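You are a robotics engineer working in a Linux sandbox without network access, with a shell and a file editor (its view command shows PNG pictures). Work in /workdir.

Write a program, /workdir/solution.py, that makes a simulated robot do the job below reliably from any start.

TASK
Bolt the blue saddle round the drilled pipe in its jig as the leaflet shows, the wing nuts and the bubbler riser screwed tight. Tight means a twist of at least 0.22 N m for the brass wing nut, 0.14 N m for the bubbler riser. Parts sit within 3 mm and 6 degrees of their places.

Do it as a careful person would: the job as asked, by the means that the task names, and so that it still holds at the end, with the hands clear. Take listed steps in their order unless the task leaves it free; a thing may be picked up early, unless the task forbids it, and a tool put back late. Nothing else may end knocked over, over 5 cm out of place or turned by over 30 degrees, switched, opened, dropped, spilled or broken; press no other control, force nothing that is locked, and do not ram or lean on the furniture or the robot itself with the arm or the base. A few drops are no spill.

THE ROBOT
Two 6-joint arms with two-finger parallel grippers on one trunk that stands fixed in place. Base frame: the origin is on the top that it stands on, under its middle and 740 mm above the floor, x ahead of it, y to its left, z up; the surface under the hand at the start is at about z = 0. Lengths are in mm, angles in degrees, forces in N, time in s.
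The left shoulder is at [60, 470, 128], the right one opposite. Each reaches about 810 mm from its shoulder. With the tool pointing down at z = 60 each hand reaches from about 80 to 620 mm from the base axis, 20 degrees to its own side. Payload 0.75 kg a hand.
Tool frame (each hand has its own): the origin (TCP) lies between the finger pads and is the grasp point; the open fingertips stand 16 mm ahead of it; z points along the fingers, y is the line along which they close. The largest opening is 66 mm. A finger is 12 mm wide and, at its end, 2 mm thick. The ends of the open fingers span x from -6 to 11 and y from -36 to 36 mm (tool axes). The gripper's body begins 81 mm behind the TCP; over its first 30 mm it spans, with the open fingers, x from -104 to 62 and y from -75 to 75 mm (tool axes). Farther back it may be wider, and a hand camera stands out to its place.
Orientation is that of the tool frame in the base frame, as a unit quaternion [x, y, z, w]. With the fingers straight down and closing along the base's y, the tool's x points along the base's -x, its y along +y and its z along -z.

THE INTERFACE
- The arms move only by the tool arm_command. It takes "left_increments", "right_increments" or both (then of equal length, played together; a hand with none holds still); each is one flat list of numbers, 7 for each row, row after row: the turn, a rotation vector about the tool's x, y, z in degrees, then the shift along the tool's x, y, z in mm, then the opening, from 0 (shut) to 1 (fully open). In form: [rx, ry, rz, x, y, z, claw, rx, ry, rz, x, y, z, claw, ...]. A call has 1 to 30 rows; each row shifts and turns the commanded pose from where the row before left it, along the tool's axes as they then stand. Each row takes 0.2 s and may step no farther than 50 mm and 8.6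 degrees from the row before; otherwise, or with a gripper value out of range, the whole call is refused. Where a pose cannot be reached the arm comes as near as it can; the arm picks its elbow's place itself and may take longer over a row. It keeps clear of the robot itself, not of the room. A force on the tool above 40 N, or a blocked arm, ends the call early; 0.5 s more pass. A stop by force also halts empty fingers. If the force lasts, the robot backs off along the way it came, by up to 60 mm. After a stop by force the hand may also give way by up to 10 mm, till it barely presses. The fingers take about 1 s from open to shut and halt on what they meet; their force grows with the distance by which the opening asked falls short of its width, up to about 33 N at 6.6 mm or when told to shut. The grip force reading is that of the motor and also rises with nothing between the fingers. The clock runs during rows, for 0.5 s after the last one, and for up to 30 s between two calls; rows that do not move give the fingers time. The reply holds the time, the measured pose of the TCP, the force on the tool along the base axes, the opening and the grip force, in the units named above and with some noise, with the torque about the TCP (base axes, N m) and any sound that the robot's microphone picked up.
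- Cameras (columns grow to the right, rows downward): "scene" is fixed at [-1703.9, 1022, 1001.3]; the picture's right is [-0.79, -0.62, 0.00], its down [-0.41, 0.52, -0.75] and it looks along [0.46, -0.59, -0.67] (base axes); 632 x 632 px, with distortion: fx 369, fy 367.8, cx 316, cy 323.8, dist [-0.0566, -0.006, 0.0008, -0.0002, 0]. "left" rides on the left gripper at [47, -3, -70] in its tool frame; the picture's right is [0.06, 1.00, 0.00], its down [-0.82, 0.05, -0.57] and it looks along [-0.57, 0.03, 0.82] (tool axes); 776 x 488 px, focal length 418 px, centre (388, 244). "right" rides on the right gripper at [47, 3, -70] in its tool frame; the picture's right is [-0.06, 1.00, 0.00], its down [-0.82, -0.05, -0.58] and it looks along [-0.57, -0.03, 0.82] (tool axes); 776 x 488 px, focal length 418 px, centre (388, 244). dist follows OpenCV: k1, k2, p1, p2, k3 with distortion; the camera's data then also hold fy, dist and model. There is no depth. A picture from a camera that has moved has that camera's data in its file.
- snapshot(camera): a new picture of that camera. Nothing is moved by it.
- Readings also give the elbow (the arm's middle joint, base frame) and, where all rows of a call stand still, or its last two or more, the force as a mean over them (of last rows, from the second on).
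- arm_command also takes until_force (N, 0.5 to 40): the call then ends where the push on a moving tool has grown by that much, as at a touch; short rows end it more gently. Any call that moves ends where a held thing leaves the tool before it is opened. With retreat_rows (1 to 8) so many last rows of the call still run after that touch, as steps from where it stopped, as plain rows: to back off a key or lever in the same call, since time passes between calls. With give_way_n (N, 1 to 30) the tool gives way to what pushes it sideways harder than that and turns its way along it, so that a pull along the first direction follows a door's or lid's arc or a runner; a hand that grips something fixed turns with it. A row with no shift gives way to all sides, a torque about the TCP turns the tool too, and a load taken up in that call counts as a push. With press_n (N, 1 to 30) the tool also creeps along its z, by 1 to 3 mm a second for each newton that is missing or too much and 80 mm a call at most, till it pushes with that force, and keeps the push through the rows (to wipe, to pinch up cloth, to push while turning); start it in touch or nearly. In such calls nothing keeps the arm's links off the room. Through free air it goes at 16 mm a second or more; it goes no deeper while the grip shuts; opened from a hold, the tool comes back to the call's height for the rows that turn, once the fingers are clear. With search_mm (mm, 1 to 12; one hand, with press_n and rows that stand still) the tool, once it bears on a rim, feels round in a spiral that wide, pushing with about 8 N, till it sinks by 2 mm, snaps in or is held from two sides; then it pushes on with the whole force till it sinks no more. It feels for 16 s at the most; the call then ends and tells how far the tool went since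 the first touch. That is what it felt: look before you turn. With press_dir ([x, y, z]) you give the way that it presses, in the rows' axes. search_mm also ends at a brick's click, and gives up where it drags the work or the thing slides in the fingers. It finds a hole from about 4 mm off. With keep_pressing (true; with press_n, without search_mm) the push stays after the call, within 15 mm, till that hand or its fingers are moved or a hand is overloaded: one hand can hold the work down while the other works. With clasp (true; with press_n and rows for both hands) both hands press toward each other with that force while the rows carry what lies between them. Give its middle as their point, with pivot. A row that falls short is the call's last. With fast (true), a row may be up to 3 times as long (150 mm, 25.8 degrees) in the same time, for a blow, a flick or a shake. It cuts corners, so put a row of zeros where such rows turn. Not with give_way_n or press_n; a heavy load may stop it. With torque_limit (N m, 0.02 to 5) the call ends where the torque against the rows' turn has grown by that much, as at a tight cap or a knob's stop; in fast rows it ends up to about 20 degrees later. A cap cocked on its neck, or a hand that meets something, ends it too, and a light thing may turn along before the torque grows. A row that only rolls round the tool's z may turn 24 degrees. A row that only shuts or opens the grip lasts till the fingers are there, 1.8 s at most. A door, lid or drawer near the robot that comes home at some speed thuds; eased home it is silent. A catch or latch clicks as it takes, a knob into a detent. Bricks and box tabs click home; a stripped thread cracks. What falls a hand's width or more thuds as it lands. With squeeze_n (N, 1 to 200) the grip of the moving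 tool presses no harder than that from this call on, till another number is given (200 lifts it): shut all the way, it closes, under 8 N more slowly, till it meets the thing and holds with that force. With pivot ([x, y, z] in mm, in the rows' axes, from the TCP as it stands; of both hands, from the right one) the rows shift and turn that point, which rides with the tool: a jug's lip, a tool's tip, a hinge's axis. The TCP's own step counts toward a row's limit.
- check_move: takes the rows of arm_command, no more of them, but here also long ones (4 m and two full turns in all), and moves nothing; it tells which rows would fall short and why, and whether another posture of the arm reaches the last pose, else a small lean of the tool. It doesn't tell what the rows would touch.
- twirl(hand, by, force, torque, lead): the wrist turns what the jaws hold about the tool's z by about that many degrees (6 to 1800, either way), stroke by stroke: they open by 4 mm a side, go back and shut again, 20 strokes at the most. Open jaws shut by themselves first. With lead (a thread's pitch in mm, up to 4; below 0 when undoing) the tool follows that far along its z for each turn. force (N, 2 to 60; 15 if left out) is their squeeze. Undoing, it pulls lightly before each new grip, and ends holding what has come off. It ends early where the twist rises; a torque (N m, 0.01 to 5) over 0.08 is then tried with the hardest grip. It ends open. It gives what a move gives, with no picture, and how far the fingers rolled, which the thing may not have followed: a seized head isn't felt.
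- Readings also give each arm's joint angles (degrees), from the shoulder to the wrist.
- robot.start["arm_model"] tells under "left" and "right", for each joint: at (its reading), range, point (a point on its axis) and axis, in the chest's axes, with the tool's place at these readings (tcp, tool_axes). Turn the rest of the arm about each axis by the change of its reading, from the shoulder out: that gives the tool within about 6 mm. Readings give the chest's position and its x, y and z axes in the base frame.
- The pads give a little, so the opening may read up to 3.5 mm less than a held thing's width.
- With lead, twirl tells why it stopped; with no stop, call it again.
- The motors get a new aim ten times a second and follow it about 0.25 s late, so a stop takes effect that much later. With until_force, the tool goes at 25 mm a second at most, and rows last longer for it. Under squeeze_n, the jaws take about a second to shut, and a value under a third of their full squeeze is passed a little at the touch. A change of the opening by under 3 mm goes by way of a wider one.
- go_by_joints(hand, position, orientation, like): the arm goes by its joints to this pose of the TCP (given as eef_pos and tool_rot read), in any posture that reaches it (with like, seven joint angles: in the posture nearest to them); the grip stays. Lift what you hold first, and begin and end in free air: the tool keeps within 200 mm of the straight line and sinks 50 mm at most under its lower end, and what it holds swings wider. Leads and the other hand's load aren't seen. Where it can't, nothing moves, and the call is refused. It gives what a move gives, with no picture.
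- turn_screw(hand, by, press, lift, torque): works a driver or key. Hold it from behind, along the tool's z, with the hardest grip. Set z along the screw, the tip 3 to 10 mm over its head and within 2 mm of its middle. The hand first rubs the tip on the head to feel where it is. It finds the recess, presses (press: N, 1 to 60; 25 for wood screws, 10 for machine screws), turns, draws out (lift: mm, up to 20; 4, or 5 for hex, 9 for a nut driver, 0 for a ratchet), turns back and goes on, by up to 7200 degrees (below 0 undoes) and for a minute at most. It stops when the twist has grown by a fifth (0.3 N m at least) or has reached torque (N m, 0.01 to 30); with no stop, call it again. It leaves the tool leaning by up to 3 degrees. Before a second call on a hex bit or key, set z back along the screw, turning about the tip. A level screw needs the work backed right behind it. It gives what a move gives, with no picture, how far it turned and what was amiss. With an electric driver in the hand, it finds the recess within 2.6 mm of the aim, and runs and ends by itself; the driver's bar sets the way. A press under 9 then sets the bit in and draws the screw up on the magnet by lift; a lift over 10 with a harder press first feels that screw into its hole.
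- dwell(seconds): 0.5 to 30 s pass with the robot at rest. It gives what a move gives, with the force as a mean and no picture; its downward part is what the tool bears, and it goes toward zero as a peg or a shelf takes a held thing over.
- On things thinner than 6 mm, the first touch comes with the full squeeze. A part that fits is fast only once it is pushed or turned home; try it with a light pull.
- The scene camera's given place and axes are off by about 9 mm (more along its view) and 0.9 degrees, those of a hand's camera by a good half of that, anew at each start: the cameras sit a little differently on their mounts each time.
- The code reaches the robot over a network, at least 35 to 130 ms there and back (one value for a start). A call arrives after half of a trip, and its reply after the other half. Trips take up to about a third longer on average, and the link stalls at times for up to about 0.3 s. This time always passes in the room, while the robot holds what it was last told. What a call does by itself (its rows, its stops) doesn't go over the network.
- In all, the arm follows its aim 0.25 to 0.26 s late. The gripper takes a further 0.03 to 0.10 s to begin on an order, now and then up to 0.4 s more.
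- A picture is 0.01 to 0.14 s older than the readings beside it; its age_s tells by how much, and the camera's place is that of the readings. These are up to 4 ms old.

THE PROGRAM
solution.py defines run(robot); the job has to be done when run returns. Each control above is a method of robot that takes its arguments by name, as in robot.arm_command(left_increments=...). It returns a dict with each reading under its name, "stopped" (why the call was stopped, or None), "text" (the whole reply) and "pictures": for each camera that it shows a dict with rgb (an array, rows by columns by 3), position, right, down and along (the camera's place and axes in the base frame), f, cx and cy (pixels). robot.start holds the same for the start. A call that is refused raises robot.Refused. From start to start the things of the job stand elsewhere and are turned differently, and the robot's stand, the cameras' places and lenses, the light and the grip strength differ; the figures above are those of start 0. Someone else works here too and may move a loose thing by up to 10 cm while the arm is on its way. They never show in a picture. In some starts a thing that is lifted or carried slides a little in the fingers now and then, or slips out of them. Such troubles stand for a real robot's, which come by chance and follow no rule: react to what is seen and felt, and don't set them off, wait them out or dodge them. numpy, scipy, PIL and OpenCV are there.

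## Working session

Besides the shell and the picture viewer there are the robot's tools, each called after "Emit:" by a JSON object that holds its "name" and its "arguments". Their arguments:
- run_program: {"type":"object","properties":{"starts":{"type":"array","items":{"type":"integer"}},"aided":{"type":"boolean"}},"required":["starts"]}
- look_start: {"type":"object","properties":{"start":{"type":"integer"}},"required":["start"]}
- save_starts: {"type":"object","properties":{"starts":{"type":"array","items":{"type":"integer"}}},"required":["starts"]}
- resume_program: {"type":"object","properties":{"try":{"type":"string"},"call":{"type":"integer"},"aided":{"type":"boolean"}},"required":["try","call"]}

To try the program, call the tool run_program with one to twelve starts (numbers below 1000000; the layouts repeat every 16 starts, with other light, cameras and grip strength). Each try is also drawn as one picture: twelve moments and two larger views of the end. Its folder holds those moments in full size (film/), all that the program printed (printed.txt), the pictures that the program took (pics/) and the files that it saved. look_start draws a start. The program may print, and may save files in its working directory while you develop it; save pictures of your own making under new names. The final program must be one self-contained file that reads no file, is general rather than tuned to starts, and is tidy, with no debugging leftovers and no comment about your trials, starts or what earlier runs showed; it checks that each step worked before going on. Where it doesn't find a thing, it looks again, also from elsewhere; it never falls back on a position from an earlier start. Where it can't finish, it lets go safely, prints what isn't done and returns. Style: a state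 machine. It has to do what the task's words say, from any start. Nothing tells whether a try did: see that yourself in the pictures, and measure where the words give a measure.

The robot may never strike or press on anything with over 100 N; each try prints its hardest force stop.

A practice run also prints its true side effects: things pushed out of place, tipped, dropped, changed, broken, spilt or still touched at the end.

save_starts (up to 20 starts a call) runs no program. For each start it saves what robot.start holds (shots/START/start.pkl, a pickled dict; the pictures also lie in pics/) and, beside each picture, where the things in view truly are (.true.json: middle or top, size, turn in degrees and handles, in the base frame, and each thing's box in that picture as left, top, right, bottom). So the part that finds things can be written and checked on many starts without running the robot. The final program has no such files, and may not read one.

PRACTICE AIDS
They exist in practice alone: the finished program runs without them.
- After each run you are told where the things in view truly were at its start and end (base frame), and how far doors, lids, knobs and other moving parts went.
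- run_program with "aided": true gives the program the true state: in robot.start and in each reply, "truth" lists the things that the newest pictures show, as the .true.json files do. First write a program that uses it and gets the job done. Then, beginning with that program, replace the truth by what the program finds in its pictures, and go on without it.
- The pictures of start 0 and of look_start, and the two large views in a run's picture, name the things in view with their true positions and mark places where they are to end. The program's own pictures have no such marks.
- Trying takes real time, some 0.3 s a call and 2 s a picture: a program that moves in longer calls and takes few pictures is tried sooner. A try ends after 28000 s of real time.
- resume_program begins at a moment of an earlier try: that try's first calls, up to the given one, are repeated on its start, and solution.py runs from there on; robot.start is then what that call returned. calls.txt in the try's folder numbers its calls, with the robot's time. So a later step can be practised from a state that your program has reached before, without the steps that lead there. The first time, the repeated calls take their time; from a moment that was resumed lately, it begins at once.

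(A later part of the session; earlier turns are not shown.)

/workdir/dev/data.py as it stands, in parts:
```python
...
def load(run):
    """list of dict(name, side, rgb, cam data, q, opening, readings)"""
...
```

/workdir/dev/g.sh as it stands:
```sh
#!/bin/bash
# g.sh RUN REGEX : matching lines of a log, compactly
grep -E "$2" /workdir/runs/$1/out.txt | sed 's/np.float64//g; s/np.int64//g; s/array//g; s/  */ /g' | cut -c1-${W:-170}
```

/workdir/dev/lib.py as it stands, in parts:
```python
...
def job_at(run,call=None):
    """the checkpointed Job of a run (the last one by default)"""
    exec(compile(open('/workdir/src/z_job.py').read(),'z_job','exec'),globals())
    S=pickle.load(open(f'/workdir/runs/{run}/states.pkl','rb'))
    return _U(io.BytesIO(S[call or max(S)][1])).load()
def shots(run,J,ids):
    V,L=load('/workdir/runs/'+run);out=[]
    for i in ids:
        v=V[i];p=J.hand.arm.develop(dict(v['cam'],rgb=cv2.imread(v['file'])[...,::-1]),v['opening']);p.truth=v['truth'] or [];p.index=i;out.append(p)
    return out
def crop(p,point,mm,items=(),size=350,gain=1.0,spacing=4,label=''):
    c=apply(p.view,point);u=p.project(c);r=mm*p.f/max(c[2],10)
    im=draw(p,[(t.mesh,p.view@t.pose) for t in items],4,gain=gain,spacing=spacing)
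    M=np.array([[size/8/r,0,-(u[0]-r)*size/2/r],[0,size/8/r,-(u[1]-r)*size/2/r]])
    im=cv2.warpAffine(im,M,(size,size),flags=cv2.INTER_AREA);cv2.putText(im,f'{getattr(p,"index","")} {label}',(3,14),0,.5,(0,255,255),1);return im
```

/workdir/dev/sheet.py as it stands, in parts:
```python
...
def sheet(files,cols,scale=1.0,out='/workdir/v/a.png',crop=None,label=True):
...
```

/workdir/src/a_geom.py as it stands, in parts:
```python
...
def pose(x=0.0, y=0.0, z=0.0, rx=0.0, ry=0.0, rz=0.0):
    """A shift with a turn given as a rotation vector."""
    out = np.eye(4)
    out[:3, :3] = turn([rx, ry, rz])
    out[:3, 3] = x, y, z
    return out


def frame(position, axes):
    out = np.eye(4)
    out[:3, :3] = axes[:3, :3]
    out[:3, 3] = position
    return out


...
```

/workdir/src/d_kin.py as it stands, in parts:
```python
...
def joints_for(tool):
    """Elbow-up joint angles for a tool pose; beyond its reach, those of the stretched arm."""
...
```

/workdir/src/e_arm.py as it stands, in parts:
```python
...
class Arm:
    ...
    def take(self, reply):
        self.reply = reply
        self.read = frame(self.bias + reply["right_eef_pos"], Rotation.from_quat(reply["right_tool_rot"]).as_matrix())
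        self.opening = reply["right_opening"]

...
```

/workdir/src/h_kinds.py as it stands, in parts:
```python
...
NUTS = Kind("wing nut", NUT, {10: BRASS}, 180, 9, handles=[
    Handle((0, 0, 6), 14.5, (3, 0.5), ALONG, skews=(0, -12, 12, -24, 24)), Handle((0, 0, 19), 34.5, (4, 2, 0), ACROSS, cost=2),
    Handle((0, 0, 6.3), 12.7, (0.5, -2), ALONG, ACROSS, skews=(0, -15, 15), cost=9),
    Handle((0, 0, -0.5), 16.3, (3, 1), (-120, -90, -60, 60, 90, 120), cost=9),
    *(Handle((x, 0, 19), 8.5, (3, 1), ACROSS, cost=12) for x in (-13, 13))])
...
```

View /workdir/runs/025_start28/film.png

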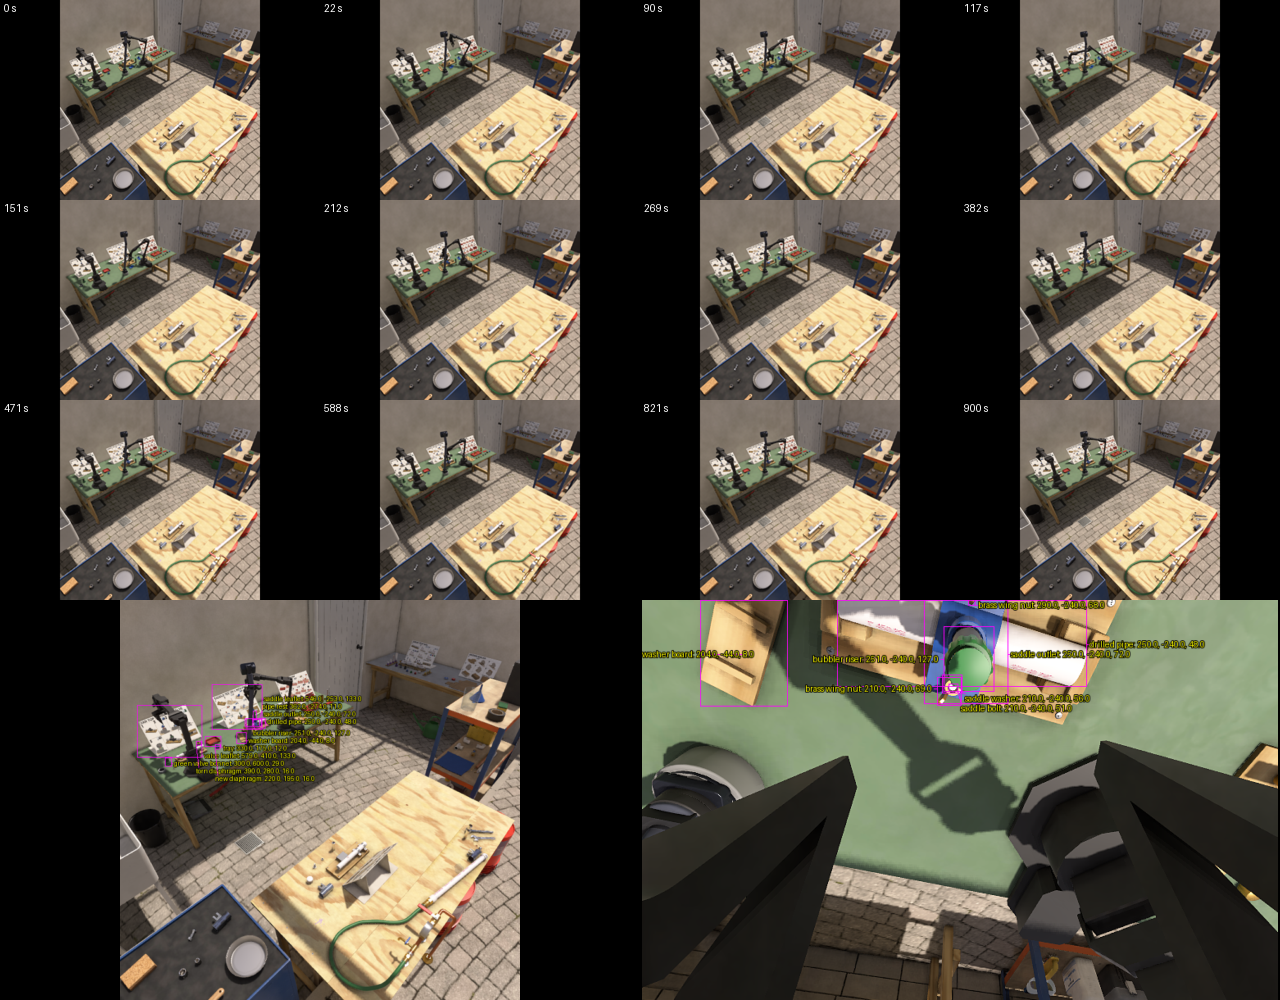

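```bash
cd /workdir; W=210 dev/g.sh 025_start26 '.' | awk '/>> fetch wing nut/{f=1} f' | grep -vE '^ at|^>> choose' | head -100
```

```text
>> fetch wing nut 396.6
 grip wing nut inf None
 grip wing nut 3.3 (([ 0., 0., 19.]), ([ 2.5, 0. , 12. ]), ((-90), (0), (0), (0)))
 pick 16 True 0.82 0.84 [ 1.43 0.65 0.31 0.16 -0.32 -0.32]
 pick 2 True 0.79 0.8 [ 0. 0.03 -0.55 -0.08 -0.02 -0.01]
 settled [ 0.71 0.06 0.06 -0.32 0.3 0.74]
 shut 33.7 23.8 [ 1.16 -0.34 0.19 -0.12 0.13 0.58]
 load 0.78 33.7 [-0.09 0.21 -0.74 -0.55 -0.03 -0.26]
>> set_down wing nut 409.3
 rest [ 410.77 -550.98 0. 0. -0. 89.68] 0.0
 load 0.69 33.7 [ 0.16 0.03 -0.4 0.01 -0.2 -0.01]
== choose wing nut @ call 335 shot 83
>> fetch wing nut 421.2
>> find wing nut 421.2
 hint wing nut [ 410.84 -550.08 -0.77 -0.06 -0.09 89.34] 0 0.82 0.62
 found wing nut [(([ 411. , -550.22, -0.78, -0.13, -0.01, 89.17]), 0, (0.78))]
>> fetch wing nut 442.5
 grip wing nut 1.3 (([0., 0., 6.]), ([ 2.5, 0. , 13. ]), ((180), (0), (0), (0)))
 pick 16 True 0.73 0.76 [ 0.33 -0.64 0.33 -0.02 0.38 -0.03]
 pick 2 True 0.73 0.74 [ 0.2 0.18 0.32 0.2 -0.27 0.01]
 settled [-0.09 0.07 -0.14 0.05 0.2 0.23]
 shut 13.2 23.8 [ 0.32 0.25 -0.22 0.12 0.11 0.3 ]
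 load 0.65 13.2 [ 0.05 0.1 -0.19 -0.04 0.72 0.39]
>> fit wing nut 453.2
 load 0.64 13.2 [ 0.15 0.16 -0.32 -0.47 -0.03 -0.17]
 seated bolt 0.75 0.75 [ 0.31 -0.15 -0.03 0.07 0.51 0.29] [40.37 -0.22 35.01 0.62 0.27 59.57] []
 load 0.68 13.2 [ 0.26 -0.05 -0.14 0.26 0.64 -0. ]
 gate 10 (0, 0) [0. 0.] jig 0.6626339160132204 [ 0.52 -0.06 12.16 -0.01 -0.34 0.22]
 regrip 13.1 [ 0.8 -0.62 6.38 0.27 -0.39 -168.96] []
 drive True 3.5 159.8 [-0.04, 0.08, 0.06] [2.2, 1.6, 1.4] [ 0.05 -0.16 4.97] 13.1 []
>> check wing nut 487.5
 seated wing nut 0.46 0.8 [-0.29 0.51 -0.16 -0.88 0.99 4. ] [ 40.36 0.09 63.04 -1.57 -0.41 -123.55] []
 seated bolt 0.32 0.65 [ 0.01 0.19 -0.02 -0.28 0.32 0.06] [-39.67 -0.06 34.9 0.49 0.29 53.09] []
 seated saddle outlet 0.72 0.72 [ 0.71 0.46 -0.26 -0.01 -2.23 0.46] [ 1.37 -0.7 49.28 -2.68 -2.62 90.19] []
== choose wing nut @ call 385 shot 95
>> fetch wing nut 487.5
 grip wing nut 1.3 (([0., 0., 6.]), ([ 2.5, 0. , 13. ]), ((180), (0), (0), (0)))
 pick 16 True 0.75 0.78 [-0.05 0.05 0.52 -0.05 0.25 0.26]
 pick 2 True 0.72 0.73 [ 0.22 0.23 0.45 0.58 -0.09 -0.21]
 settled [0.6 0.33 0.64 0.3 0.02 0.35]
 shut 13.6 24.4 [ 1.39 -0.1 0.36 0.22 -0.23 0.34]
 load 0.66 13.6 [-0.18 0.13 -0.15 0.02 0.78 0. ]
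>> fit wing nut 499.4
 load 0.64 13.6 [-0.1 -0. -0.2 0.03 -1.16 0.11]
 seated bolt 0.77 0.77 [ 0.09 -0.35 0.01 -0.71 0.22 0.02] [-39.6 -0.6 34.93 0.05 0.4 53.06] []
 load 0.59 13.6 [ 0.25 -0.01 -0.02 -0.12 1.16 0.01]
 gate 10 (0, 0) [0. 0.] jig 0.7278576309007813 [ 0.62 0.34 12.57 -0.03 0.2 0.08]
 regrip 13.4 [ 0.6 -0.85 7.44 0.06 -0.03 -158.05] []
 drive True 3.5 159.8 [-0.1, 0.06, 0.1] [0.9, -0.7, 3.8] [0.41 0.34 5.11] 13.4 []
>> check wing nut 533.5
 seated wing nut 0.45 0.75 [-0.5 0.56 -0.49 -0.49 1.49 3.55] [ -39.89 0.04 62.71 -1.81 0.44 -114.44] []
 seated saddle outlet 0.32 0.32 [-0.01 0.68 1.31 1.49 0.65 1.07] [ 1.37 -0.02 50.59 -0.98 -3.34 91.22] []
== choose wing nut @ call 415 shot 101
>> true_pipe wing nut 533.5
 ink 0.068 0.0 68
 roll 3.7780596153791564 0.09507162312058881 0.96 []
== choose wing nut @ call 418 shot 102
>> tighten wing nut 539.6
 seated wing nut 0.65 0.74 [-0.31 -0.36 -0.34 0.65 -0.89 0.1 ] [ 40.05 -0.26 62.7 -0.24 -0.24 -123.46] []
 drive True 6.5 124.2 [-0.03, 0.03, 0.06] [3.7, 2.8, 2.7] [0.68 0.01 5.69] 16.1 []
 drive True 6.1 124.0 [-0.06, 0.03, 0.07] [2.5, 2.3, 1.9] [0.11 1.04 5.75] 16.0 []
 drive True 5.5 123.9 [-0.1, 0.03, 0.07] [2.7, 1.5, 1.8] [-0.66 0.84 4.35] 16.4 []
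 drive True 4.9 124.1 [-0.03, -0.03, 0.11] [3.4, 2.8, 0.8] [0.59 0.15 4.57] 16.0 []
 drive True 4.3 124.3 [0.01, 0.07, 0.04] [3.6, 2.7, -0.2] [ 0.73 -0.1 3.85] 16.4 []
 wound 825 False 3.6
== choose wing nut @ call 433 shot 103
>> tighten wing nut 575.5
 seated wing nut 0.7 0.7 [ 0.12 -0.19 0.05 0.93 -1.63 -0.35] [ -39.78 -0.15 62.77 0.41 0.3 -114.79] []
 drive True 6.6 124.1 [0.0, -0.02, 0.08] [2.7, 1.9, 0.0] [0.52 0.29 5.07] 16.2 []
 drive True 6.2 124.8 [0.03, 0.0, 0.06] [1.7, 1.3, 3.0] [0. 0.28 5.46] 16.2 []
 drive True 5.6 124.2 [0.06, 0.03, 0.08] [2.1, 2.4, 1.1] [ 0.37 -0.27 4.54] 16.1 []
 drive True 5.0 124.5 [-0.04, 0.05, 0.04] [1.5, 1.5, 2.6] [0.61 0.76 4.06] 16.0 []
 drive True 4.3 124.2 [0.02, -0.02, 0.1] [0.8, 2.2, 0.6] [ 0.12 -0.12 3.62] 16.0 []
 wound 825 False 3.7
== choose wing nut @ call 448 shot 104
>> tighten wing nut 611.0
 seated wing nut 0.75 0.76 [-0.25 0.31 0.33 0.33 0.27 3.15] [-39.65 -0.22 60.23 0.22 0.37 -36.86] []
 drive True 4.0 124.3 [-0.03, 0.04, 0.03] [1.5, 3.0, 1.5] [0.28 0.12 2.4 ] 16.0 []
 drive True 3.4 124.0 [-0.06, 0.05, 0.13] [2.1, 1.8, 0.6] [-0.4 0.32 1.55] 16.1 []
 drive True 2.8 124.3 [-0.01, 0.06, 0.05] [1.8, 2.7, 0.2] [0.22 0.31 1. ] 16.0 []
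 drive True 2.1 124.1 [-0.07, 0.04, 0.08] [1.9, 3.2, -0.1] [-0.27 0.66 0.77] 16.3 []
 drive True 1.5 124.6 [0.04, 0.05, 0.11] [0.7, 1.4, 0.1] [0.84 0.28 0.47] 16.1 []
 wound 904 False 0.9
== choose wing nut @ call 463 shot 105
>> tighten wing nut 651.8
 seated wing nut 0.7 0.77 [-0.21 0.37 0.45 0.34 0.48 2.5 ] [ 40.45 -0.06 60.28 0.12 0.59 -46.46] []
 drive True 4.1 124.2 [0.07, 0.0, 0.08] [3.4, 0.2, 1.8] [ 5.83 -4.9 4.07] 15.4 []
TROUBLE the fingers did not get between the wings
>> recover wing nut 666.3
== choose wing nut @ call 473 shot 106
>> review wing nut 669.6
== choose wing nut @ call 473 shot 106
>> tighten wing nut 669.6
 seated wing nut 0.3 0.43 [-0.11 0.39 0.34 0.61 -1.01 1.15] [ 40.54 -0.03 59.98 0.99 -0.7 -47.66] []
 seated wing nut 0.26 0.41 [-1.35 0.1 -0.42 -2.8 4.06 -5.48] [ 39.3 -0.31 59.23 -4.35 2.7 -54.27] []
TROUBLE the wing nut is not in its place
>> recover wing nut 681.5
== choose wing nut @ call 484 shot 109
>> review wing nut 685.7
== choose wing nut @ call 484 shot 109
```

```bash
cd /workdir/dev; cat > t71.py <<'EOF'
from lib import *
import lib,sys
run=sys.argv[1];a,b=int(sys.argv[2]),int(sys.argv[3])
V,L=load('/workdir/runs/'+run)
for i in range(a,b):
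    n,kw,r=L[i]
    if n=='snapshot': print(i,'snap');continue
    k={x:y for x,y in kw.items() if x not in('right_increments','like','hand','orientation')}
    rows=np.reshape(kw.get('right_increments',[]),(-1,7))
    print(i,n,len(rows),{x:np.round(y,1) for x,y in k.items()},r['time_s'],r['right_eef_pos'],r['right_joint angles'],r['right_wrist_force'],r['right_opening'],[l[:200] for l in r['text'].split('\n') if not l.startswith(('left_','right_','chest','time'))] if len(sys.argv)>4 else '')
    if len(sys.argv)>5: print(rows)
EOF
python3 t71.py 025_start26 461 474 1
```

```text
Traceback (most recent call last):
  File "/workdir/dev/t71.py", line 10, in <module>
    print(i,n,len(rows),{x:np.round(y,1) for x,y in k.items()},r['time_s'],r['right_eef_pos'],r['right_joint angles'],r['right_wrist_force'],r['right_opening'],[l[:200] for l in r['text'].split('\n') if not l.startswith(('left_','right_','chest','time'))] if len(sys.argv)>4 else '')
                           ~~~~~~~~^^^^^
numpy._core._exceptions._UFuncOutputCastingError: Cannot cast ufunc 'multiply' output from dtype('float64') to dtype('bool') with casting rule 'same_kind'
```

```bash
cd /workdir/dev; cat > t72.py <<'EOF'
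from lib import *
import lib
run='025_start26';J=job_at(run,473);P=shots(run,J,range(104,109))
T=[s.part for s in J.steps if s.kind is NUTS]
sheet([crop(p,T[0].middle,40,[T[0]],400) for p in P]+[crop(p,T[0].middle,40,[],400) for p in P[1:2]],3,1)
EOF
python3 t72.py
```

```text
(no output)
```

View /workdir/v/a.png

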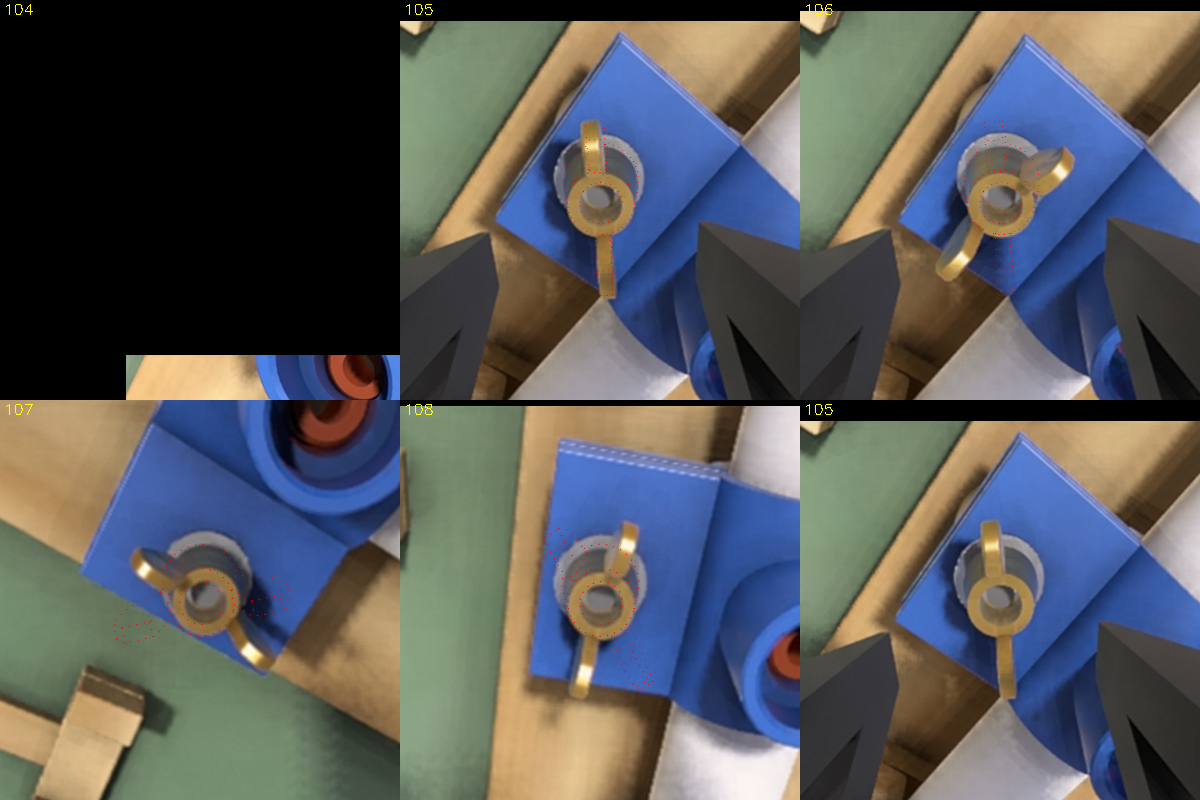

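```bash
cd /workdir/dev; sed -i 's/{x:np.round(y,1) for x,y in k.items()}/{x:(np.round(y,1) if x=="position" else y) for x,y in k.items()}/' t71.py; python3 t71.py 025_start26 461 474 1 | cut -c1-520;  python3 t71.py 025_start26 468 471 1 1 | cut -c1-100
```

```text
461 arm_command 15 {'fast': True} 642.9 [264.6, -292.4, 88.0] [43.2, -8.5, 0.0, 127.7, -3.5, 62.5, -99.7] [0.9, 1.3, 0.9] 15.6 ["right joints allow a turn about the tool's z of: [270.0, -70.0]"]
462 arm_command 30 {'torque_limit': 0.22, 'fast': np.False_} 650.3 [266.1, -298.0, 86.7] [41.7, -8.9, 0.0, 128.4, -2.8, 62.0, 122.7] [0.7, 1.4, 0.1] 16.1 ["right joints allow a turn about the tool's z of: [50.0, -290.0]"]
463 arm_command 5 {'fast': True} 651.8 [269.0, -297.6, 112.0] [41.9, -10.8, 0.0, 124.9, -3.4, 67.5, 87.5] [0.3, -0.8, -2.7] 15.8 ["right joints allow a turn about the tool's z of: [80.0, -260.0]"]
464 arm_command 14 {'fast': True} 655.2 [341.8, -290.3, 112.4] [34.2, 0.7, 0.0, 111.9, -3.0, 69.2, -100.1] [0.8, 0.9, 2.1] 33.7 ["right joints allow a turn about the tool's z of: [270.0, -70.0]"]
465 go_by_joints 0 {'position': array([ 343.4, -292.2,  114. ])} 656.0 [342.0, -291.6, 110.8] [34.0, 0.9, 0.0, 112.0, -3.0, 69.0, -100.3] [0.6, 0.6, 0.7] 33.7 []
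466 snap
467 arm_command 2 {} 659.0 [342.3, -292.2, 105.9] [34.0, 0.9, 0.0, 113.1, -3.2, 67.4, -102.7] [0.9, 1.2, 0.3] 15.6 ["right joints allow a turn about the tool's z of: [270.0, -70.0]"]
468 arm_command 2 {'fast': True} 660.0 [341.0, -292.9, 89.8] [34.0, 2.2, 0.0, 114.8, -3.2, 64.7, -102.7] [0.1, 0.5, 1.1] 15.6 ["right joints allow a turn about the tool's z of: [270.0, -70.0]"]
469 arm_command 10 {'torque_limit': 0.22, 'fast': np.True_} 662.7 [348.6, -302.0, 90.7] [32.1, 2.0, 0.0, 114.8, -3.5, 64.3, 122.3] [3.4, 0.2, 1.8] 15.4 ["right joints allow a turn about the tool's z of: [50.0, -290.0]"]
470 arm_command 15 {'fast': True} 666.3 [344.2, -293.0, 97.7] [33.8, 1.2, 0.0, 114.4, -3.5, 64.9, -100.0] [-1.5, -4.2, 21.6] 16.9 ["right joints allow a turn about the tool's z of: [270.0, -70.0]"]
471 arm_command 1 {} 667.3 [344.4, -292.8, 96.7] [33.8, 1.3, 0.0, 114.4, -3.5, 64.8, -100.1] [-1.1, -3.4, 16.3] 23.5 ["right joints allow a turn about the tool's z of: [270.0, -70.0]"]
472 arm_command 5 {} 668.8 [343.6, -291.9, 146.1] [33.9, -2.1, 0.0, 108.4, -3.1, 74.1, -100.4] [0.1, 0.5, -1.5] 22.9 ["right joints allow a turn about the tool's z of: [270.0, -70.0]"]
473 go_by_joints 0 {'position': array([ 345. , -291.4,  152.5])} 669.6 [342.6, -292.3, 146.3] [33.9, -2.1, 0.0, 108.4, -3.0, 74.5, -100.4] [-2.2, 0.0, -0.6] 22.9 []
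468 arm_command 2 {'fast': True} 660.0 [341.0, -292.9, 89.8] [34.0, 2.2, 0.0, 114.8, -3.2, 64.7, -10
[[-0.41 -0.15  0.43 -0.8   0.1  12.2   0.24]
 [ 0.01 -0.02 -0.05 -0.3  -0.2   5.    0.24]]
469 arm_command 10 {'torque_limit': 0.22, 'fast': np.True_} 662.7 [348.6, -302.0, 90.7] [32.1, 2.0, 
[[ 1.36  0.06 23.28  2.2  -7.5  -6.7   0.24]
 [-0.17  0.06 22.49 -0.2  -1.    1.4   0.24]
 [ 0.    0.   22.75  1.2  -1.8   0.2   0.24]
 [-0.    0.01 22.57  0.7  -0.8   0.    0.24]
 [-0.    0.01 22.57  0.3  -1.2   0.1   0.24]
 [ 0.    0.01 22.57 -0.1  -1.    0.1   0.24]
 [ 0.19  0.21 22.56  5.8  -4.5  -0.    0.24]
 [ 0.07  0.03 22.49  0.8  -1.    0.1   0.24]
 [-0.11 -0.   22.57  0.2  -0.8   0.1   0.24]
 [ 0.07 -0.02 22.65 -0.2  -1.3   0.2   0.24]]
470 arm_command 15 {'fast': True} 666.3 [344.2, -293.0, 97.7] [33.8, 1.2, 0.0, 114.4, -3.5, 64.9, -1
[[  0.49   0.16 -21.6    2.4   -3.1   -0.1    0.24]
 [ -1.22   0.08  -9.89   0.7    7.9  -12.8    0.24]
 [  0.    -0.02  -4.95  -0.3    0.1   -6.     0.24]
 [  0.    -0.    -0.    -0.     0.    -0.     0.24]
 [  0.87   0.25 -23.5    0.1    1.1    5.6    0.24]
 [ -0.04  -0.03 -23.53   0.3    1.4   -0.     0.24]
 [ -0.01  -0.02 -23.5    0.4    1.1   -0.7    0.24]
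 [  0.01   0.13 -23.5    0.3    1.2    0.7    0.24]
 [  0.01  -0.01 -23.5   -0.2    1.1   -0.     0.24]
 [ -0.13   0.14 -23.51   5.6    4.5   -0.4    0.24]
 [ -0.05   0.02 -23.41   0.7    1.     0.1    0.24]
 [  0.49  -0.01 -23.49  -0.1   -0.4    0.     0.24]
 [ -0.     0.     0.    -0.    -0.     0.     0.24]
 [ -0.92  -0.22  -0.11  -0.8    0.1   13.5    0.24]
 [  0.    -0.02  -0.05  -0.3   -0.2    5.     0.24]]
```

```bash
cd /workdir/dev; cat > t73.py <<'EOF'
from lib import *
import lib,sys
for run in sys.argv[1:]:
    S=pickle.load(open(f'/workdir/runs/{run}/states.pkl','rb'));print(run)
    for c in sorted(S)[:26]:
        J=job_at(run,c);print('  ',c,S[c][0][7:20].ljust(14),J.hand.arm.learned[0],J.hand.arm.learned[1])
EOF
python3 t73.py 025_start26 025_start28 025_start30
```

```text
025_start26
   49 bolt           [-0.04 -0.02 -0.53 -0.12 -0.   -0.23] [ 0.04 -0.13 -0.47  0.12  0.21  0.16]
   78 bolt           [-0.1  -0.42 -0.24 -0.13  0.12 -0.16] [ 0.03 -0.4  -0.23  0.11  0.1   0.1 ]
   107 lower saddle   [-0.1  -0.2  -0.29 -0.21 -0.05 -0.04] [ 0.01 -0.14 -0.27  0.08 -0.05  0.19]
   141 pipe           [-0.05 -0.35 -0.35 -0.21 -0.06  0.08] [ 0.13 -0.18 -0.26  0.07  0.    0.22]
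   169 grommet        [-0.07 -0.54 -0.11 -0.21 -0.17  0.02] [ 0.18 -0.27 -0.19  0.07 -0.11  0.02]
   219 saddle outlet  [ 0.06 -0.26 -0.26 -0.12 -0.17 -0.26] [ 0.16 -0.24 -0.25  0.1  -0.2   0.08]
   222 saddle outlet  [ 0.06 -0.25 -0.39 -0.16  0.02 -0.07] [ 0.18 -0.23 -0.29 -0.04 -0.14  0.13]
   256 washer         [-0.12 -0.26 -0.44 -0.16  0.13 -0.27] [ 0.1   0.   -0.33 -0.04  0.35 -0.13]
   290 washer         [-0.12 -0.36 -0.32 -0.15 -0.28 -0.12] [ 0.14 -0.27 -0.08  0.01  0.01  0.26]
   316 wing nut       [-0.13 -0.3  -0.25 -0.2  -0.04 -0.24] [-0.02 -0.12 -0.22  0.02  0.01  0.22]
   335 wing nut       [-0.18 -0.51 -0.08 -0.17 -0.47 -0.29] [ 0.04 -0.28  0.04  0.09 -0.09  0.07]
   385 wing nut       [-0.28 -0.17 -0.41 -0.17 -0.25 -0.33] [-0.08 -0.21 -0.1   0.08 -0.02  0.07]
   415 wing nut       [-0.19 -0.16 -0.52 -0.09 -0.09 -0.24] [ 0.05 -0.21 -0.34  0.19  0.19 -0.03]
   418 wing nut       [-0.22 -0.13 -0.57 -0.09  0.01 -0.03] [-0.02 -0.08 -0.5   0.19  0.22  0.03]
   433 wing nut       [-0.06 -0.16 -0.47 -0.09 -0.28 -0.08] [ 0.02 -0.19 -0.16  0.19  0.13 -0.14]
   448 wing nut       [-0.07 -0.14 -0.5  -0.09 -0.15 -0.17] [-0.   -0.14 -0.25  0.19  0.17 -0.17]
   463 wing nut       [-0.08 -0.05 -0.53 -0.09 -0.12 -0.27] [-0.04  0.16 -0.38  0.19  0.18 -0.2 ]
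   473 wing nut       [-0.17 -0.12 -0.55 -0.09 -0.1  -0.2 ] [-0.07 -0.1  -0.21  0.19  0.25 -0.17]
   484 wing nut       [-0.13 -0.16 -0.46 -0.09 -0.27 -0.13] [-0.06 -0.12 -0.11  0.19  0.09  0.12]
   522 wing nut       [-0.11 -0.31 -0.59 -0.12 -0.27 -0.14] [ 0.24 -0.18 -0.32  0.11  0.43  0.19]
   561 wing nut       [-0.11 -0.4  -0.33 -0.03 -0.01 -0.06] [ 0.05 -0.48 -0.41  0.03 -0.01  0.18]
   600 wing nut       [-0.11 -0.22 -0.65 -0.06 -0.04 -0.26] [-0.03 -0.03 -0.33  0.14  0.21  0.07]
   639 wing nut       [-0.15 -0.24 -0.44 -0.15 -0.09 -0.12] [ 0.01 -0.29 -0.39  0.15  0.06  0.06]
   668 wing nut       [-0.16 -0.1  -0.51 -0.06  0.02 -0.27] [ 0.23 -0.2  -0.68  0.21  0.22  0.24]
   697 wing nut       [-0.1  -0.14 -0.19 -0.08 -0.22 -0.13] [ 0.22 -0.4  -0.41  0.15 -0.02  0.13]
025_start28
   49 bolt           [-0.11 -0.29 -0.4  -0.13  0.02 -0.02] [ 0.04 -0.19 -0.32  0.2   0.22  0.05]
   71 bolt           [-0.04 -0.42 -0.19 -0.18 -0.16 -0.02] [ 0.03 -0.22 -0.26  0.03 -0.11  0.06]
   116 lower saddle   [-0.03 -0.23 -0.4  -0.16 -0.34  0.15] [-0.04 -0.16 -0.24 -0.19 -0.02  0.1 ]
   150 pipe           [-0.05 -0.33 -0.32 -0.13 -0.19  0.26] [ 0.01 -0.24 -0.2  -0.18  0.1  -0.05]
   177 grommet        [ 0.   -0.36 -0.34 -0.03  0.07  0.12] [ 0.   -0.2  -0.31 -0.05  0.15 -0.07]
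   217 saddle outlet  [-0.01 -0.4  -0.29 -0.03 -0.18  0.08] [-0.   -0.26 -0.34 -0.05 -0.01  0.06]
   230 saddle outlet  [-0.02 -0.44 -0.27 -0.03 -0.22 -0.12] [-0.01 -0.25 -0.21 -0.05 -0.08 -0.  ]
   237 saddle outlet  [-0.08 -0.43 -0.09  0.   -0.22 -0.09] [-0.03 -0.33 -0.12  0.05 -0.08  0.01]
   240 saddle outlet  [-0.08 -0.42 -0.1   0.   -0.26 -0.12] [-0.05 -0.32 -0.12  0.05 -0.09 -0.06]
   272 washer         [-0.08 -0.3  -0.28  0.09 -0.27 -0.05] [-0.08 -0.15 -0.22  0.05 -0.02 -0.14]
   297 washer         [-0.07 -0.37 -0.28  0.08 -0.16  0.01] [-0.12 -0.21 -0.23  0.01 -0.08 -0.08]
   333 wing nut       [ 0.05 -0.3  -0.35 -0.03  0.06  0.13] [ 0.02 -0.12 -0.33 -0.02  0.13  0.04]
   371 wing nut       [-0.01 -0.29 -0.31 -0.16 -0.24  0.19] [ 0.   -0.12 -0.2  -0.02  0.14  0.28]
   401 wing nut       [ 0.07 -0.46 -0.22 -0.09 -0.07  0.02] [ 0.17 -0.14 -0.34  0.15  0.07  0.22]
   404 wing nut       [ 0.07 -0.44 -0.23 -0.09 -0.04 -0.04] [ 0.17 -0.09 -0.38  0.15  0.08  0.2 ]
   419 wing nut       [-0.04 -0.43 -0.23 -0.09 -0.02 -0.27] [ 0.14 -0.05 -0.36  0.15  0.08 -0.06]
   434 wing nut       [-0.07 -0.44 -0.21 -0.09 -0.15 -0.14] [ 0.06 -0.06 -0.29  0.15  0.05 -0.02]
   449 wing nut       [-0.08 -0.43 -0.22 -0.09 -0.07  0.02] [ 0.02 -0.04 -0.33  0.15  0.07  0.03]
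   464 wing nut       [ 0.05 -0.44 -0.2  -0.09 -0.17  0.07] [ 0.06 -0.06 -0.25  0.15  0.04  0.04]
   486 wing nut       [ 0.03 -0.46 -0.21 -0.09 -0.03 -0.18] [-0.01 -0.12 -0.31  0.15  0.08 -0.03]
   497 wing nut       [-0.01 -0.38 -0.22 -0.09  0.01 -0.16] [-0.16  0.11 -0.32  0.15  0.09 -0.03]
   513 bubbler riser  [ 0.03 -0.38 -0.31 -0.09 -0.04  0.1 ] [-0.1  -0.18 -0.19  0.15  0.14  0.22]
   542 bubbler riser  [ 0.15 -0.31 -0.35 -0.09 -0.04 -0.15] [-0.08 -0.11 -0.3   0.15  0.13  0.05]
   564 bubbler riser  [ 0.15 -0.03 -0.13 -0.09 -0.1  -0.1 ] [-0.08 -0.04 -0.25  0.15  0.13  0.06]
   575                [ 0.15  0.04  0.03 -0.09 -0.07 -0.06] [-0.08  0.02 -0.39  0.15  0.01  0.08]
025_start30
   50 bolt           [ 0.04 -0.2  -0.29 -0.06  0.06 -0.13] [-0.02 -0.39 -0.28  0.07  0.04  0.32]
   73 bolt           [ 0.02 -0.22 -0.47 -0.07 -0.01 -0.16] [-0.03 -0.34 -0.33  0.06  0.11  0.17]
   100 lower saddle   [ 0.08 -0.51 -0.38 -0.02 -0.35 -0.54] [-0.09 -0.29 -0.34  0.47 -0.05 -0.01]
   133 pipe           [ 0.05 -0.27 -0.5  -0.09 -0.06 -0.28] [-0.07 -0.32 -0.19  0.35  0.24  0.14]
   159 grommet        [ 0.05 -0.4  -0.35 -0.03 -0.13 -0.16] [-0.11 -0.38 -0.19  0.37  0.01  0.01]
   202 saddle outlet  [ 0.11 -0.3  -0.34 -0.15 -0.07 -0.17] [-0.03 -0.17 -0.32  0.2  -0.18 -0.02]
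   205 saddle outlet  [ 0.12 -0.33 -0.33 -0.16 -0.06 -0.16] [-0.02 -0.26 -0.32  0.16 -0.12 -0.02]
   210 saddle outlet  [ 0.19 -0.37 -0.39 -0.16 -0.08 -0.19] [ 0.   -0.29 -0.31  0.16 -0.07 -0.12]
   274 washer         [ 0.01 -0.14 -0.66 -0.04 -0.09 -0.08] [-0.01 -0.26 -0.37  0.12  0.3   0.05]
   313 washer         [-0.   -0.14 -0.5   0.09  0.12 -0.29] [-0.05 -0.3  -0.29  0.34  0.27  0.02]
   350 wing nut       [ 0.06 -0.45 -0.16 -0.03 -0.27 -0.16] [-0.17 -0.23 -0.29  0.22 -0.07  0.3 ]
   376 wing nut       [ 0.21 -0.21 -0.33 -0.08 -0.05 -0.14] [ 0.06 -0.06 -0.31  0.09 -0.03  0.33]
   409 wing nut       [ 0.15 -0.29 -0.52 -0.08  0.04 -0.13] [ 0.05 -0.26 -0.27  0.09  0.2   0.39]
   412 wing nut       [ 0.15 -0.3  -0.5  -0.08 -0.04 -0.06] [ 0.05 -0.29 -0.2   0.09  0.18  0.41]
   427 wing nut       [ 0.15 -0.28 -0.51 -0.08 -0.08 -0.12] [ 0.05 -0.22 -0.23  0.09  0.17  0.22]
   442 wing nut       [ 0.08 -0.28 -0.51 -0.08 -0.09  0.  ] [ 0.03 -0.22 -0.25  0.09  0.17  0.26]
   457 wing nut       [ 0.09 -0.29 -0.52 -0.08  0.06  0.02] [ 0.07 -0.24 -0.28  0.09  0.21  0.26]
   472 wing nut       [ 0.02 -0.28 -0.49 -0.08 -0.05  0.11] [ 0.05 -0.21 -0.18  0.09  0.18  0.29]
   494 wing nut       [ 0.02 -0.25 -0.52 -0.08 -0.04 -0.04] [ 0.05 -0.13 -0.29  0.09  0.18  0.24]
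   508 wing nut       [-0.   -0.17 -0.49 -0.08  0.02  0.17] [-0.02  0.15 -0.19  0.09  0.2   0.31]
   518 bubbler riser  [-0.05 -0.15 -0.48 -0.08  0.04  0.11] [-0.04  0.2  -0.13  0.09  0.2   0.29]
   547 bubbler riser  [ 0.04 -0.33 -0.36 -0.08 -0.11  0.14] [-0.11 -0.23 -0.21  0.09 -0.06  0.16]
   570 bubbler riser  [ 0.04 -0.02 -0.21 -0.08 -0.05 -0.05] [-0.11 -0.09 -0.19  0.09  0.03  0.1 ]
   580                [ 0.04  0.28 -0.23 -0.08 -0.14 -0.06] [-0.11  0.   -0.27  0.09  0.05  0.1 ]
```

```bash
cd /workdir/dev; cat > t74.py <<'EOF'
from lib import *
import lib,sys
run=sys.argv[1];a,b=int(sys.argv[2]),int(sys.argv[3]);J=job_at(run);A=J.hand.arm
V,L=load('/workdir/runs/'+run)
for i in range(a,b):
    n,kw,r=L[i]
    if n=='snapshot': continue
    if n=='go_by_joints': c=frame(A.bias+kw['position'],Rotation.from_quat(kw['orientation']).as_matrix());print(i,'abs',joints_for(c),c[:3,3])
    else:
        for row in np.reshape(kw['right_increments'],(-1,7)):
            c=c@pose(*row[3:6],*row[:3]);print(i,'   ',joints_for(c),c[:3,3])
    A.take(r);print('  read',joints_for(A.read),A.read[:3,3],r['right_wrist_force'])
print(A.offsets)
EOF
python3 t74.py 025_start26 465 471
```

```text
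465 abs [  33.57    0.4   112.06   -2.95   68.86 -100.72] [ 344.31 -292.89  113.26]
  read [  33.79    0.84  112.2    -2.97   68.85 -100.43] [ 342.91 -292.31  110.03] [0.6, 0.6, 0.7]
467     [  33.56    0.39  113.23   -3.28   67.19 -103.2 ] [ 344.36 -294.03  107.71]
467     [  33.56    0.39  113.23   -3.28   67.19 -103.2 ] [ 344.36 -294.03  107.71]
  read [  33.75    0.86  113.18   -3.14   67.31 -102.91] [ 343.21 -292.91  105.13] [0.9, 1.2, 0.3]
468     [  33.55    1.55  114.35   -3.28   65.33 -102.66] [ 343.92 -294.2    95.5 ]
468     [  33.55    1.98  114.88   -3.28   64.37 -102.66] [ 343.89 -294.12   90.48]
  read [  33.73    2.24  114.88   -3.11   64.72 -102.81] [ 341.91 -293.61   89.03] [0.1, 0.5, 1.1]
469     [ 33.56   1.98 113.48  -3.28  64.41 -79.44] [ 350.49 -289.7    97.03]
469     [ 33.55   2.38 113.27  -3.28  64.4  -56.95] [ 351.36 -289.16   95.63]
469     [ 33.22   2.55 113.08  -3.28  64.41 -34.53] [ 353.2  -290.31   95.53]
469     [ 33.05   2.53 113.09  -3.28  64.42 -12.13] [ 353.7  -291.24   95.58]
469     [ 32.84   2.54 113.09  -3.28  64.41  10.23] [ 354.37 -292.29   95.55]
469     [ 32.67   2.54 113.1   -3.28  64.4   32.63] [ 354.87 -293.16   95.5 ]
469     [ 32.53   1.45 114.47  -3.28  64.4   55.06] [ 349.19 -297.81   95.54]
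469     [ 32.54   1.28 114.7   -3.28  64.41  77.56] [ 348.08 -298.46   95.45]
469     [ 32.53   1.08 114.97  -3.28  64.24 100.13] [ 347.39 -298.9    95.35]
469     [ 32.53   0.91 115.22  -3.27  64.23 122.78] [ 346.28 -299.62   95.16]
  read [ 31.94   2.04 114.94  -3.58  64.16 122.08] [ 349.51 -302.71   89.93] [3.4, 0.2, 1.8]
470     [ 32.96   0.91 115.22  -2.9   64.63 101.46] [ 343.14 -297.29   95.08]
470     [ 32.96   0.55 112.99  -2.9   66.    91.44] [ 349.97 -293.    107.79]
470     [ 32.97   0.11 112.29  -2.9   67.15  86.45] [ 350.02 -293.    113.8 ]
470     [ 32.97   0.11 112.29  -2.9   67.15  86.45] [ 350.02 -293.    113.8 ]
470     [ 32.96   1.28 112.01  -2.91  67.15  62.98] [ 351.01 -292.44  108.21]
470     [ 33.11   1.44 111.82  -2.9   67.14  39.6 ] [ 351.43 -291.07  108.16]
470     [ 33.3    1.45 111.68  -2.9   67.26  16.29] [ 351.12 -289.91  108.8 ]
470     [ 33.51   1.58 111.66  -2.9   67.28  -7.01] [ 350.47 -288.89  108.05]
470     [ 33.7    1.59 111.67  -2.91  67.26 -30.32] [ 349.89 -287.94  107.99]
470     [ 33.85   0.43 113.02  -2.9   67.27 -53.66] [ 343.45 -291.11  108.41]
470     [ 33.85   0.25 113.25  -2.9   67.27 -77.07] [ 342.43 -291.79  108.33]
470     [  33.85    0.02  113.53   -2.9    66.73 -100.56] [ 342.77 -291.55  108.32]
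470     [  33.85    0.02  113.53   -2.9    66.73 -100.56] [ 342.77 -291.55  108.32]
470     [  33.86    1.63  114.39   -2.91   65.21 -100.55] [ 342.43 -291.62   94.8 ]
470     [  33.86    2.07  114.91   -2.91   64.26 -100.55] [ 342.39 -291.51   89.79]
  read [  33.55    1.18  114.51   -3.38   64.77 -100.28] [ 345.11 -293.71   96.93] [-1.5, -4.2, 21.6]
[ 0.   -0.09 -0.25  2.93 -1.41  2.1 ]
```

```bash
cd /workdir; for s in 26 28 30 31; do echo "# $s"; W=150 dev/g.sh 025_start$s '^>> (check|tighten)|seated' | awk '/^>>/{k=$3; f=1; next} f{n=$2; for(i=2;i<=NF;i++) if($i ~ /^[0-9.]+$/){m=$i;s=$(i+1);break}; printf "%s %s/%s; ", n,m,s; f=0}'; echo; done; W=130 dev/g.sh 025_start28 'drive|twist|wound' | tail -75
```

```text
# 26
bolt 0.65/0.65; bolt 0.72/0.72; lower 0.84/0.84; pipe 0.95/0.95; grommet 0.79/0.79; saddle 0.75/0.75; washer 0.82/0.83; washer 0.76/0.89; wing 0.46/0.8; wing 0.45/0.75; wing 0.65/0.74; wing 0.7/0.7; wing 0.75/0.76; wing 0.7/0.77; wing 0.3/0.43; 
# 28
bolt 0.75/0.75; bolt 0.74/0.74; lower 0.86/0.86; pipe 0.95/0.95; grommet 0.74/0.74; grommet 0.0/0.0; saddle 0.74/0.74; washer 0.88/0.88; washer 0.81/0.81; wing 0.53/0.76; wing 0.61/0.72; wing 0.74/0.76; wing 0.7/0.73; wing 0.64/0.72; wing 0.76/0.76; wing 0.72/0.74; wing 0.63/0.73; wing 0.32/0.37; bubbler 0.67/0.77; bubbler 0.72/0.72; bubbler 0.71/0.71; 
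# 30
bolt 0.54/0.54; bolt 0.68/0.68; lower 0.86/0.86; pipe 0.93/0.93; grommet 0.8/0.8; saddle 0.69/0.69; washer 0.8/0.92; washer 0.85/0.91; wing 0.76/0.76; wing 0.76/0.78; wing 0.76/0.76; wing 0.75/0.75; wing 0.75/0.79; wing 0.77/0.77; wing 0.71/0.73; wing 0.7/0.75; wing 0.7/0.73; bubbler 0.71/0.71; bubbler 0.68/0.68; bubbler 0.67/0.67; 
# 31
bolt 0.56/0.56; bolt 0.69/0.69; lower 0.86/0.86; pipe 0.87/0.87; grommet 0.8/0.8; saddle 0.76/0.76; washer 0.77/0.77; washer 0.9/0.9; wing 0.73/0.76; wing 0.5/0.62; wing 0.69/0.7; wing 0.69/0.69; wing 0.7/0.74; wing 0.69/0.72; wing 0.7/0.74; wing 0.65/0.7; wing 0.62/0.67; bubbler 0.68/0.68; bubbler 0.67/0.67; bubbler 0.67/0.67; 
 drive True 3.5 160.3 [-0.04, 0.0, 0.1] [-0.2, -0.4, 3.6] [ 0.22 -0.36 4.79] 13.4 []
 drive True 3.5 160.0 [-0.09, 0.09, 0.08] [1.2, 0.7, 5.2] [0.74 0.63 5.38] 13.4 []
 drive True 6.3 124.2 [-0.06, 0.01, 0.08] [3.7, 2.6, 0.2] [ 0.06 -0.47 5.55] 16.6 []
 drive True 5.9 123.9 [-0.03, -0.01, 0.09] [2.9, 2.6, -1.3] [-0.04 -0.2 4.55] 16.5 []
 drive True 5.3 124.4 [0.0, -0.05, 0.06] [2.8, 3.1, -0.1] [-0.11 0.16 3.75] 16.6 []
 drive True 4.6 124.2 [-0.04, 0.03, 0.05] [2.7, 2.4, -2.8] [-0.2 -0.38 3.32] 16.4 []
 drive True 4.0 124.2 [-0.07, 0.01, 0.09] [2.4, 3.1, -0.4] [-0.45 -0.11 2.5 ] 16.3 []
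 wound 825 False 3.4
 drive True 6.8 124.4 [-0.02, 0.06, 0.08] [2.2, 4.0, 0.2] [-0.22 0.05 5.52] 16.2 []
 drive True 6.4 124.2 [0.01, 0.0, 0.06] [2.1, 2.1, -0.1] [ 0.32 -0.18 5.42] 16.5 []
 drive True 5.8 124.8 [-0.06, 0.03, 0.08] [2.1, 3.4, 0.0] [-0.11 -0.09 4.55] 16.3 []
 drive True 5.2 124.5 [-0.07, 0.0, 0.08] [2.3, 3.9, 0.0] [ 0.59 -0.22 4.45] 16.5 []
 drive True 4.5 124.4 [-0.02, 0.03, 0.09] [1.7, 3.5, -0.2] [ 0.31 -0.21 3.66] 16.3 []
 wound 825 False 3.9
 drive True 3.5 124.4 [-0.04, 0.01, 0.11] [2.9, 2.8, 0.4] [ 0.16 -0.33 2.41] 16.6 []
 drive True 2.9 124.4 [-0.05, 0.05, 0.09] [3.0, 4.3, -0.7] [-0.05 -0.06 1.3 ] 16.5 []
 drive True 2.3 124.6 [-0.03, 0.03, 0.08] [2.5, 3.8, 1.0] [ 0.19 -0.46 1.42] 16.4 []
 drive True 1.6 125.2 [0.04, 0.01, 0.04] [2.0, 3.3, 0.5] [ 0.24 -0.13 0.83] 16.3 []
 drive True 1.0 125.2 [0.01, 0.04, 0.02] [2.0, 3.8, -1.1] [0.38 0.07 0.34] 16.4 []
 wound 906 False 0.4
 drive True 4.0 124.5 [-0.05, -0.01, 0.09] [2.1, 3.1, -1.6] [-0.19 0.16 2.26] 16.1 []
 drive True 3.3 124.3 [0.0, -0.02, 0.07] [3.0, 2.3, -0.7] [-0.59 -0.31 1.94] 16.4 []
 drive True 2.7 124.5 [-0.1, 0.03, 0.08] [3.5, 3.1, 0.2] [-0.79 -0.19 1.54] 16.2 []
 drive True 2.1 124.3 [-0.03, 0.01, 0.1] [1.9, 2.9, -0.1] [-0.89 0.36 0.68] 16.3 []
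 drive True 1.4 124.5 [-0.06, -0.01, 0.14] [2.1, 2.3, -0.9] [-0.51 0.24 -0.17] 16.1 []
 wound 904 False 0.8
 drive True 0.7 124.2 [-0.01, 0.03, 0.1] [3.6, 2.5, -1.6] [-0.22 0.13 -0.38] 16.2 []
 drive False 0.1 51.1 [0.0, 0.05, -0.02] [-0.6, -0.3, 0.2] [ 0.56 0.63 -0.71] 16.7 []
 twist 55.1 54.0 [-0.04, -0.03, 0.3] 17.1 6.7
 twist 59.1 58.1 [-0.09, 0.01, 0.21] 17.1 6.6
 twist 63.1 62.4 [0.02, -0.07, 0.27] 17.1 6.8
 twist 67.1 66.1 [0.03, -0.1, 0.36] 17.1 7.0
 twist 71.1 70.2 [-0.04, 0.01, 0.31] 17.1 7.1
 twist 75.1 74.0 [-0.06, 0.01, 0.37] 17.1 7.4
 twist 79.1 77.9 [-0.05, 0.07, 0.4] 17.2 7.1
 twist 83.1 81.8 [-0.05, 0.05, 0.39] 17.2 7.6
 twist 87.1 86.0 [-0.05, 0.11, 0.42] 17.3 7.3
 twist 91.1 90.2 [-0.05, 0.06, 0.44] 17.3 7.9
 twist 95.1 94.1 [-0.08, 0.07, 0.46] 17.2 8.1
 twist 99.1 98.1 [-0.02, 0.03, 0.42] 17.3 8.0
 wound 338 True -0.4
 drive False 0.6 -53.3 [0.04, 0.04, 0.02] [-0.2, 0.8, 1.3] [ 0.48 0.48 -0.23] 17.1 []
 twist -49.3 -49.9 [0.12, 0.06, 0.47] 17.1 3.8
 twist -45.3 -45.8 [0.15, 0.08, 0.43] 17.6 4.1
 twist -41.3 -41.9 [0.05, 0.04, 0.52] 17.6 4.8
 wound 17 True 0.5
 drive False -0.6 -80.3 [-0.05, 0.02, 0.17] [0.5, -1.3, -0.6] [ 2.6 -0.11 -0.88] 15.3 []
 twist -76.3 -75.3 [0.0, -0.03, 0.14] 16.4 0.6
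 twist -72.3 -72.3 [0.03, 0.05, 0.57] 16.7 2.4
 wound 16 True -0.7
 drive True 2.5 159.9 [-0.14, 0.07, 0.09] [2.9, 0.4, 3.7] [ 0.86 -0.7 2.48] 25.7 []
 drive True 3.7 160.1 [-0.09, 0.14, 0.1] [1.4, -0.4, 1.0] [-0.78 -1.15 2.28] 25.8 []
 drive True 2.1 160.1 [-0.19, 0.07, 0.06] [1.8, 0.1, 0.8] [-0.39 -1.25 0.78] 25.9 []
 drive False 0.5 -46.2 [0.07, 0.09, -0.26] [-0.2, 0.8, 0.4] [0.37 0.98 0.78] 25.9 []
 twist -42.2 -43.3 [0.11, -0.01, 0.27] 25.9 23.8
 twist -38.2 -39.3 [-0.05, 0.23, 0.28] 25.9 23.9
 twist -34.2 -35.6 [-0.11, 0.02, 0.39] 25.9 24.0
 wound 754 True 0.9
 drive False 1.0 -158.2 [0.11, -0.05, -0.25] [1.1, 0.9, -1.4] [-0.88 -1.02 -0.03] 26.1 []
 twist -154.2 -155.0 [0.06, 0.1, 0.29] 26.1 24.4
 twist -150.2 -151.7 [-0.07, -0.02, 0.38] 25.9 23.9
 wound 2 True 2.0
```

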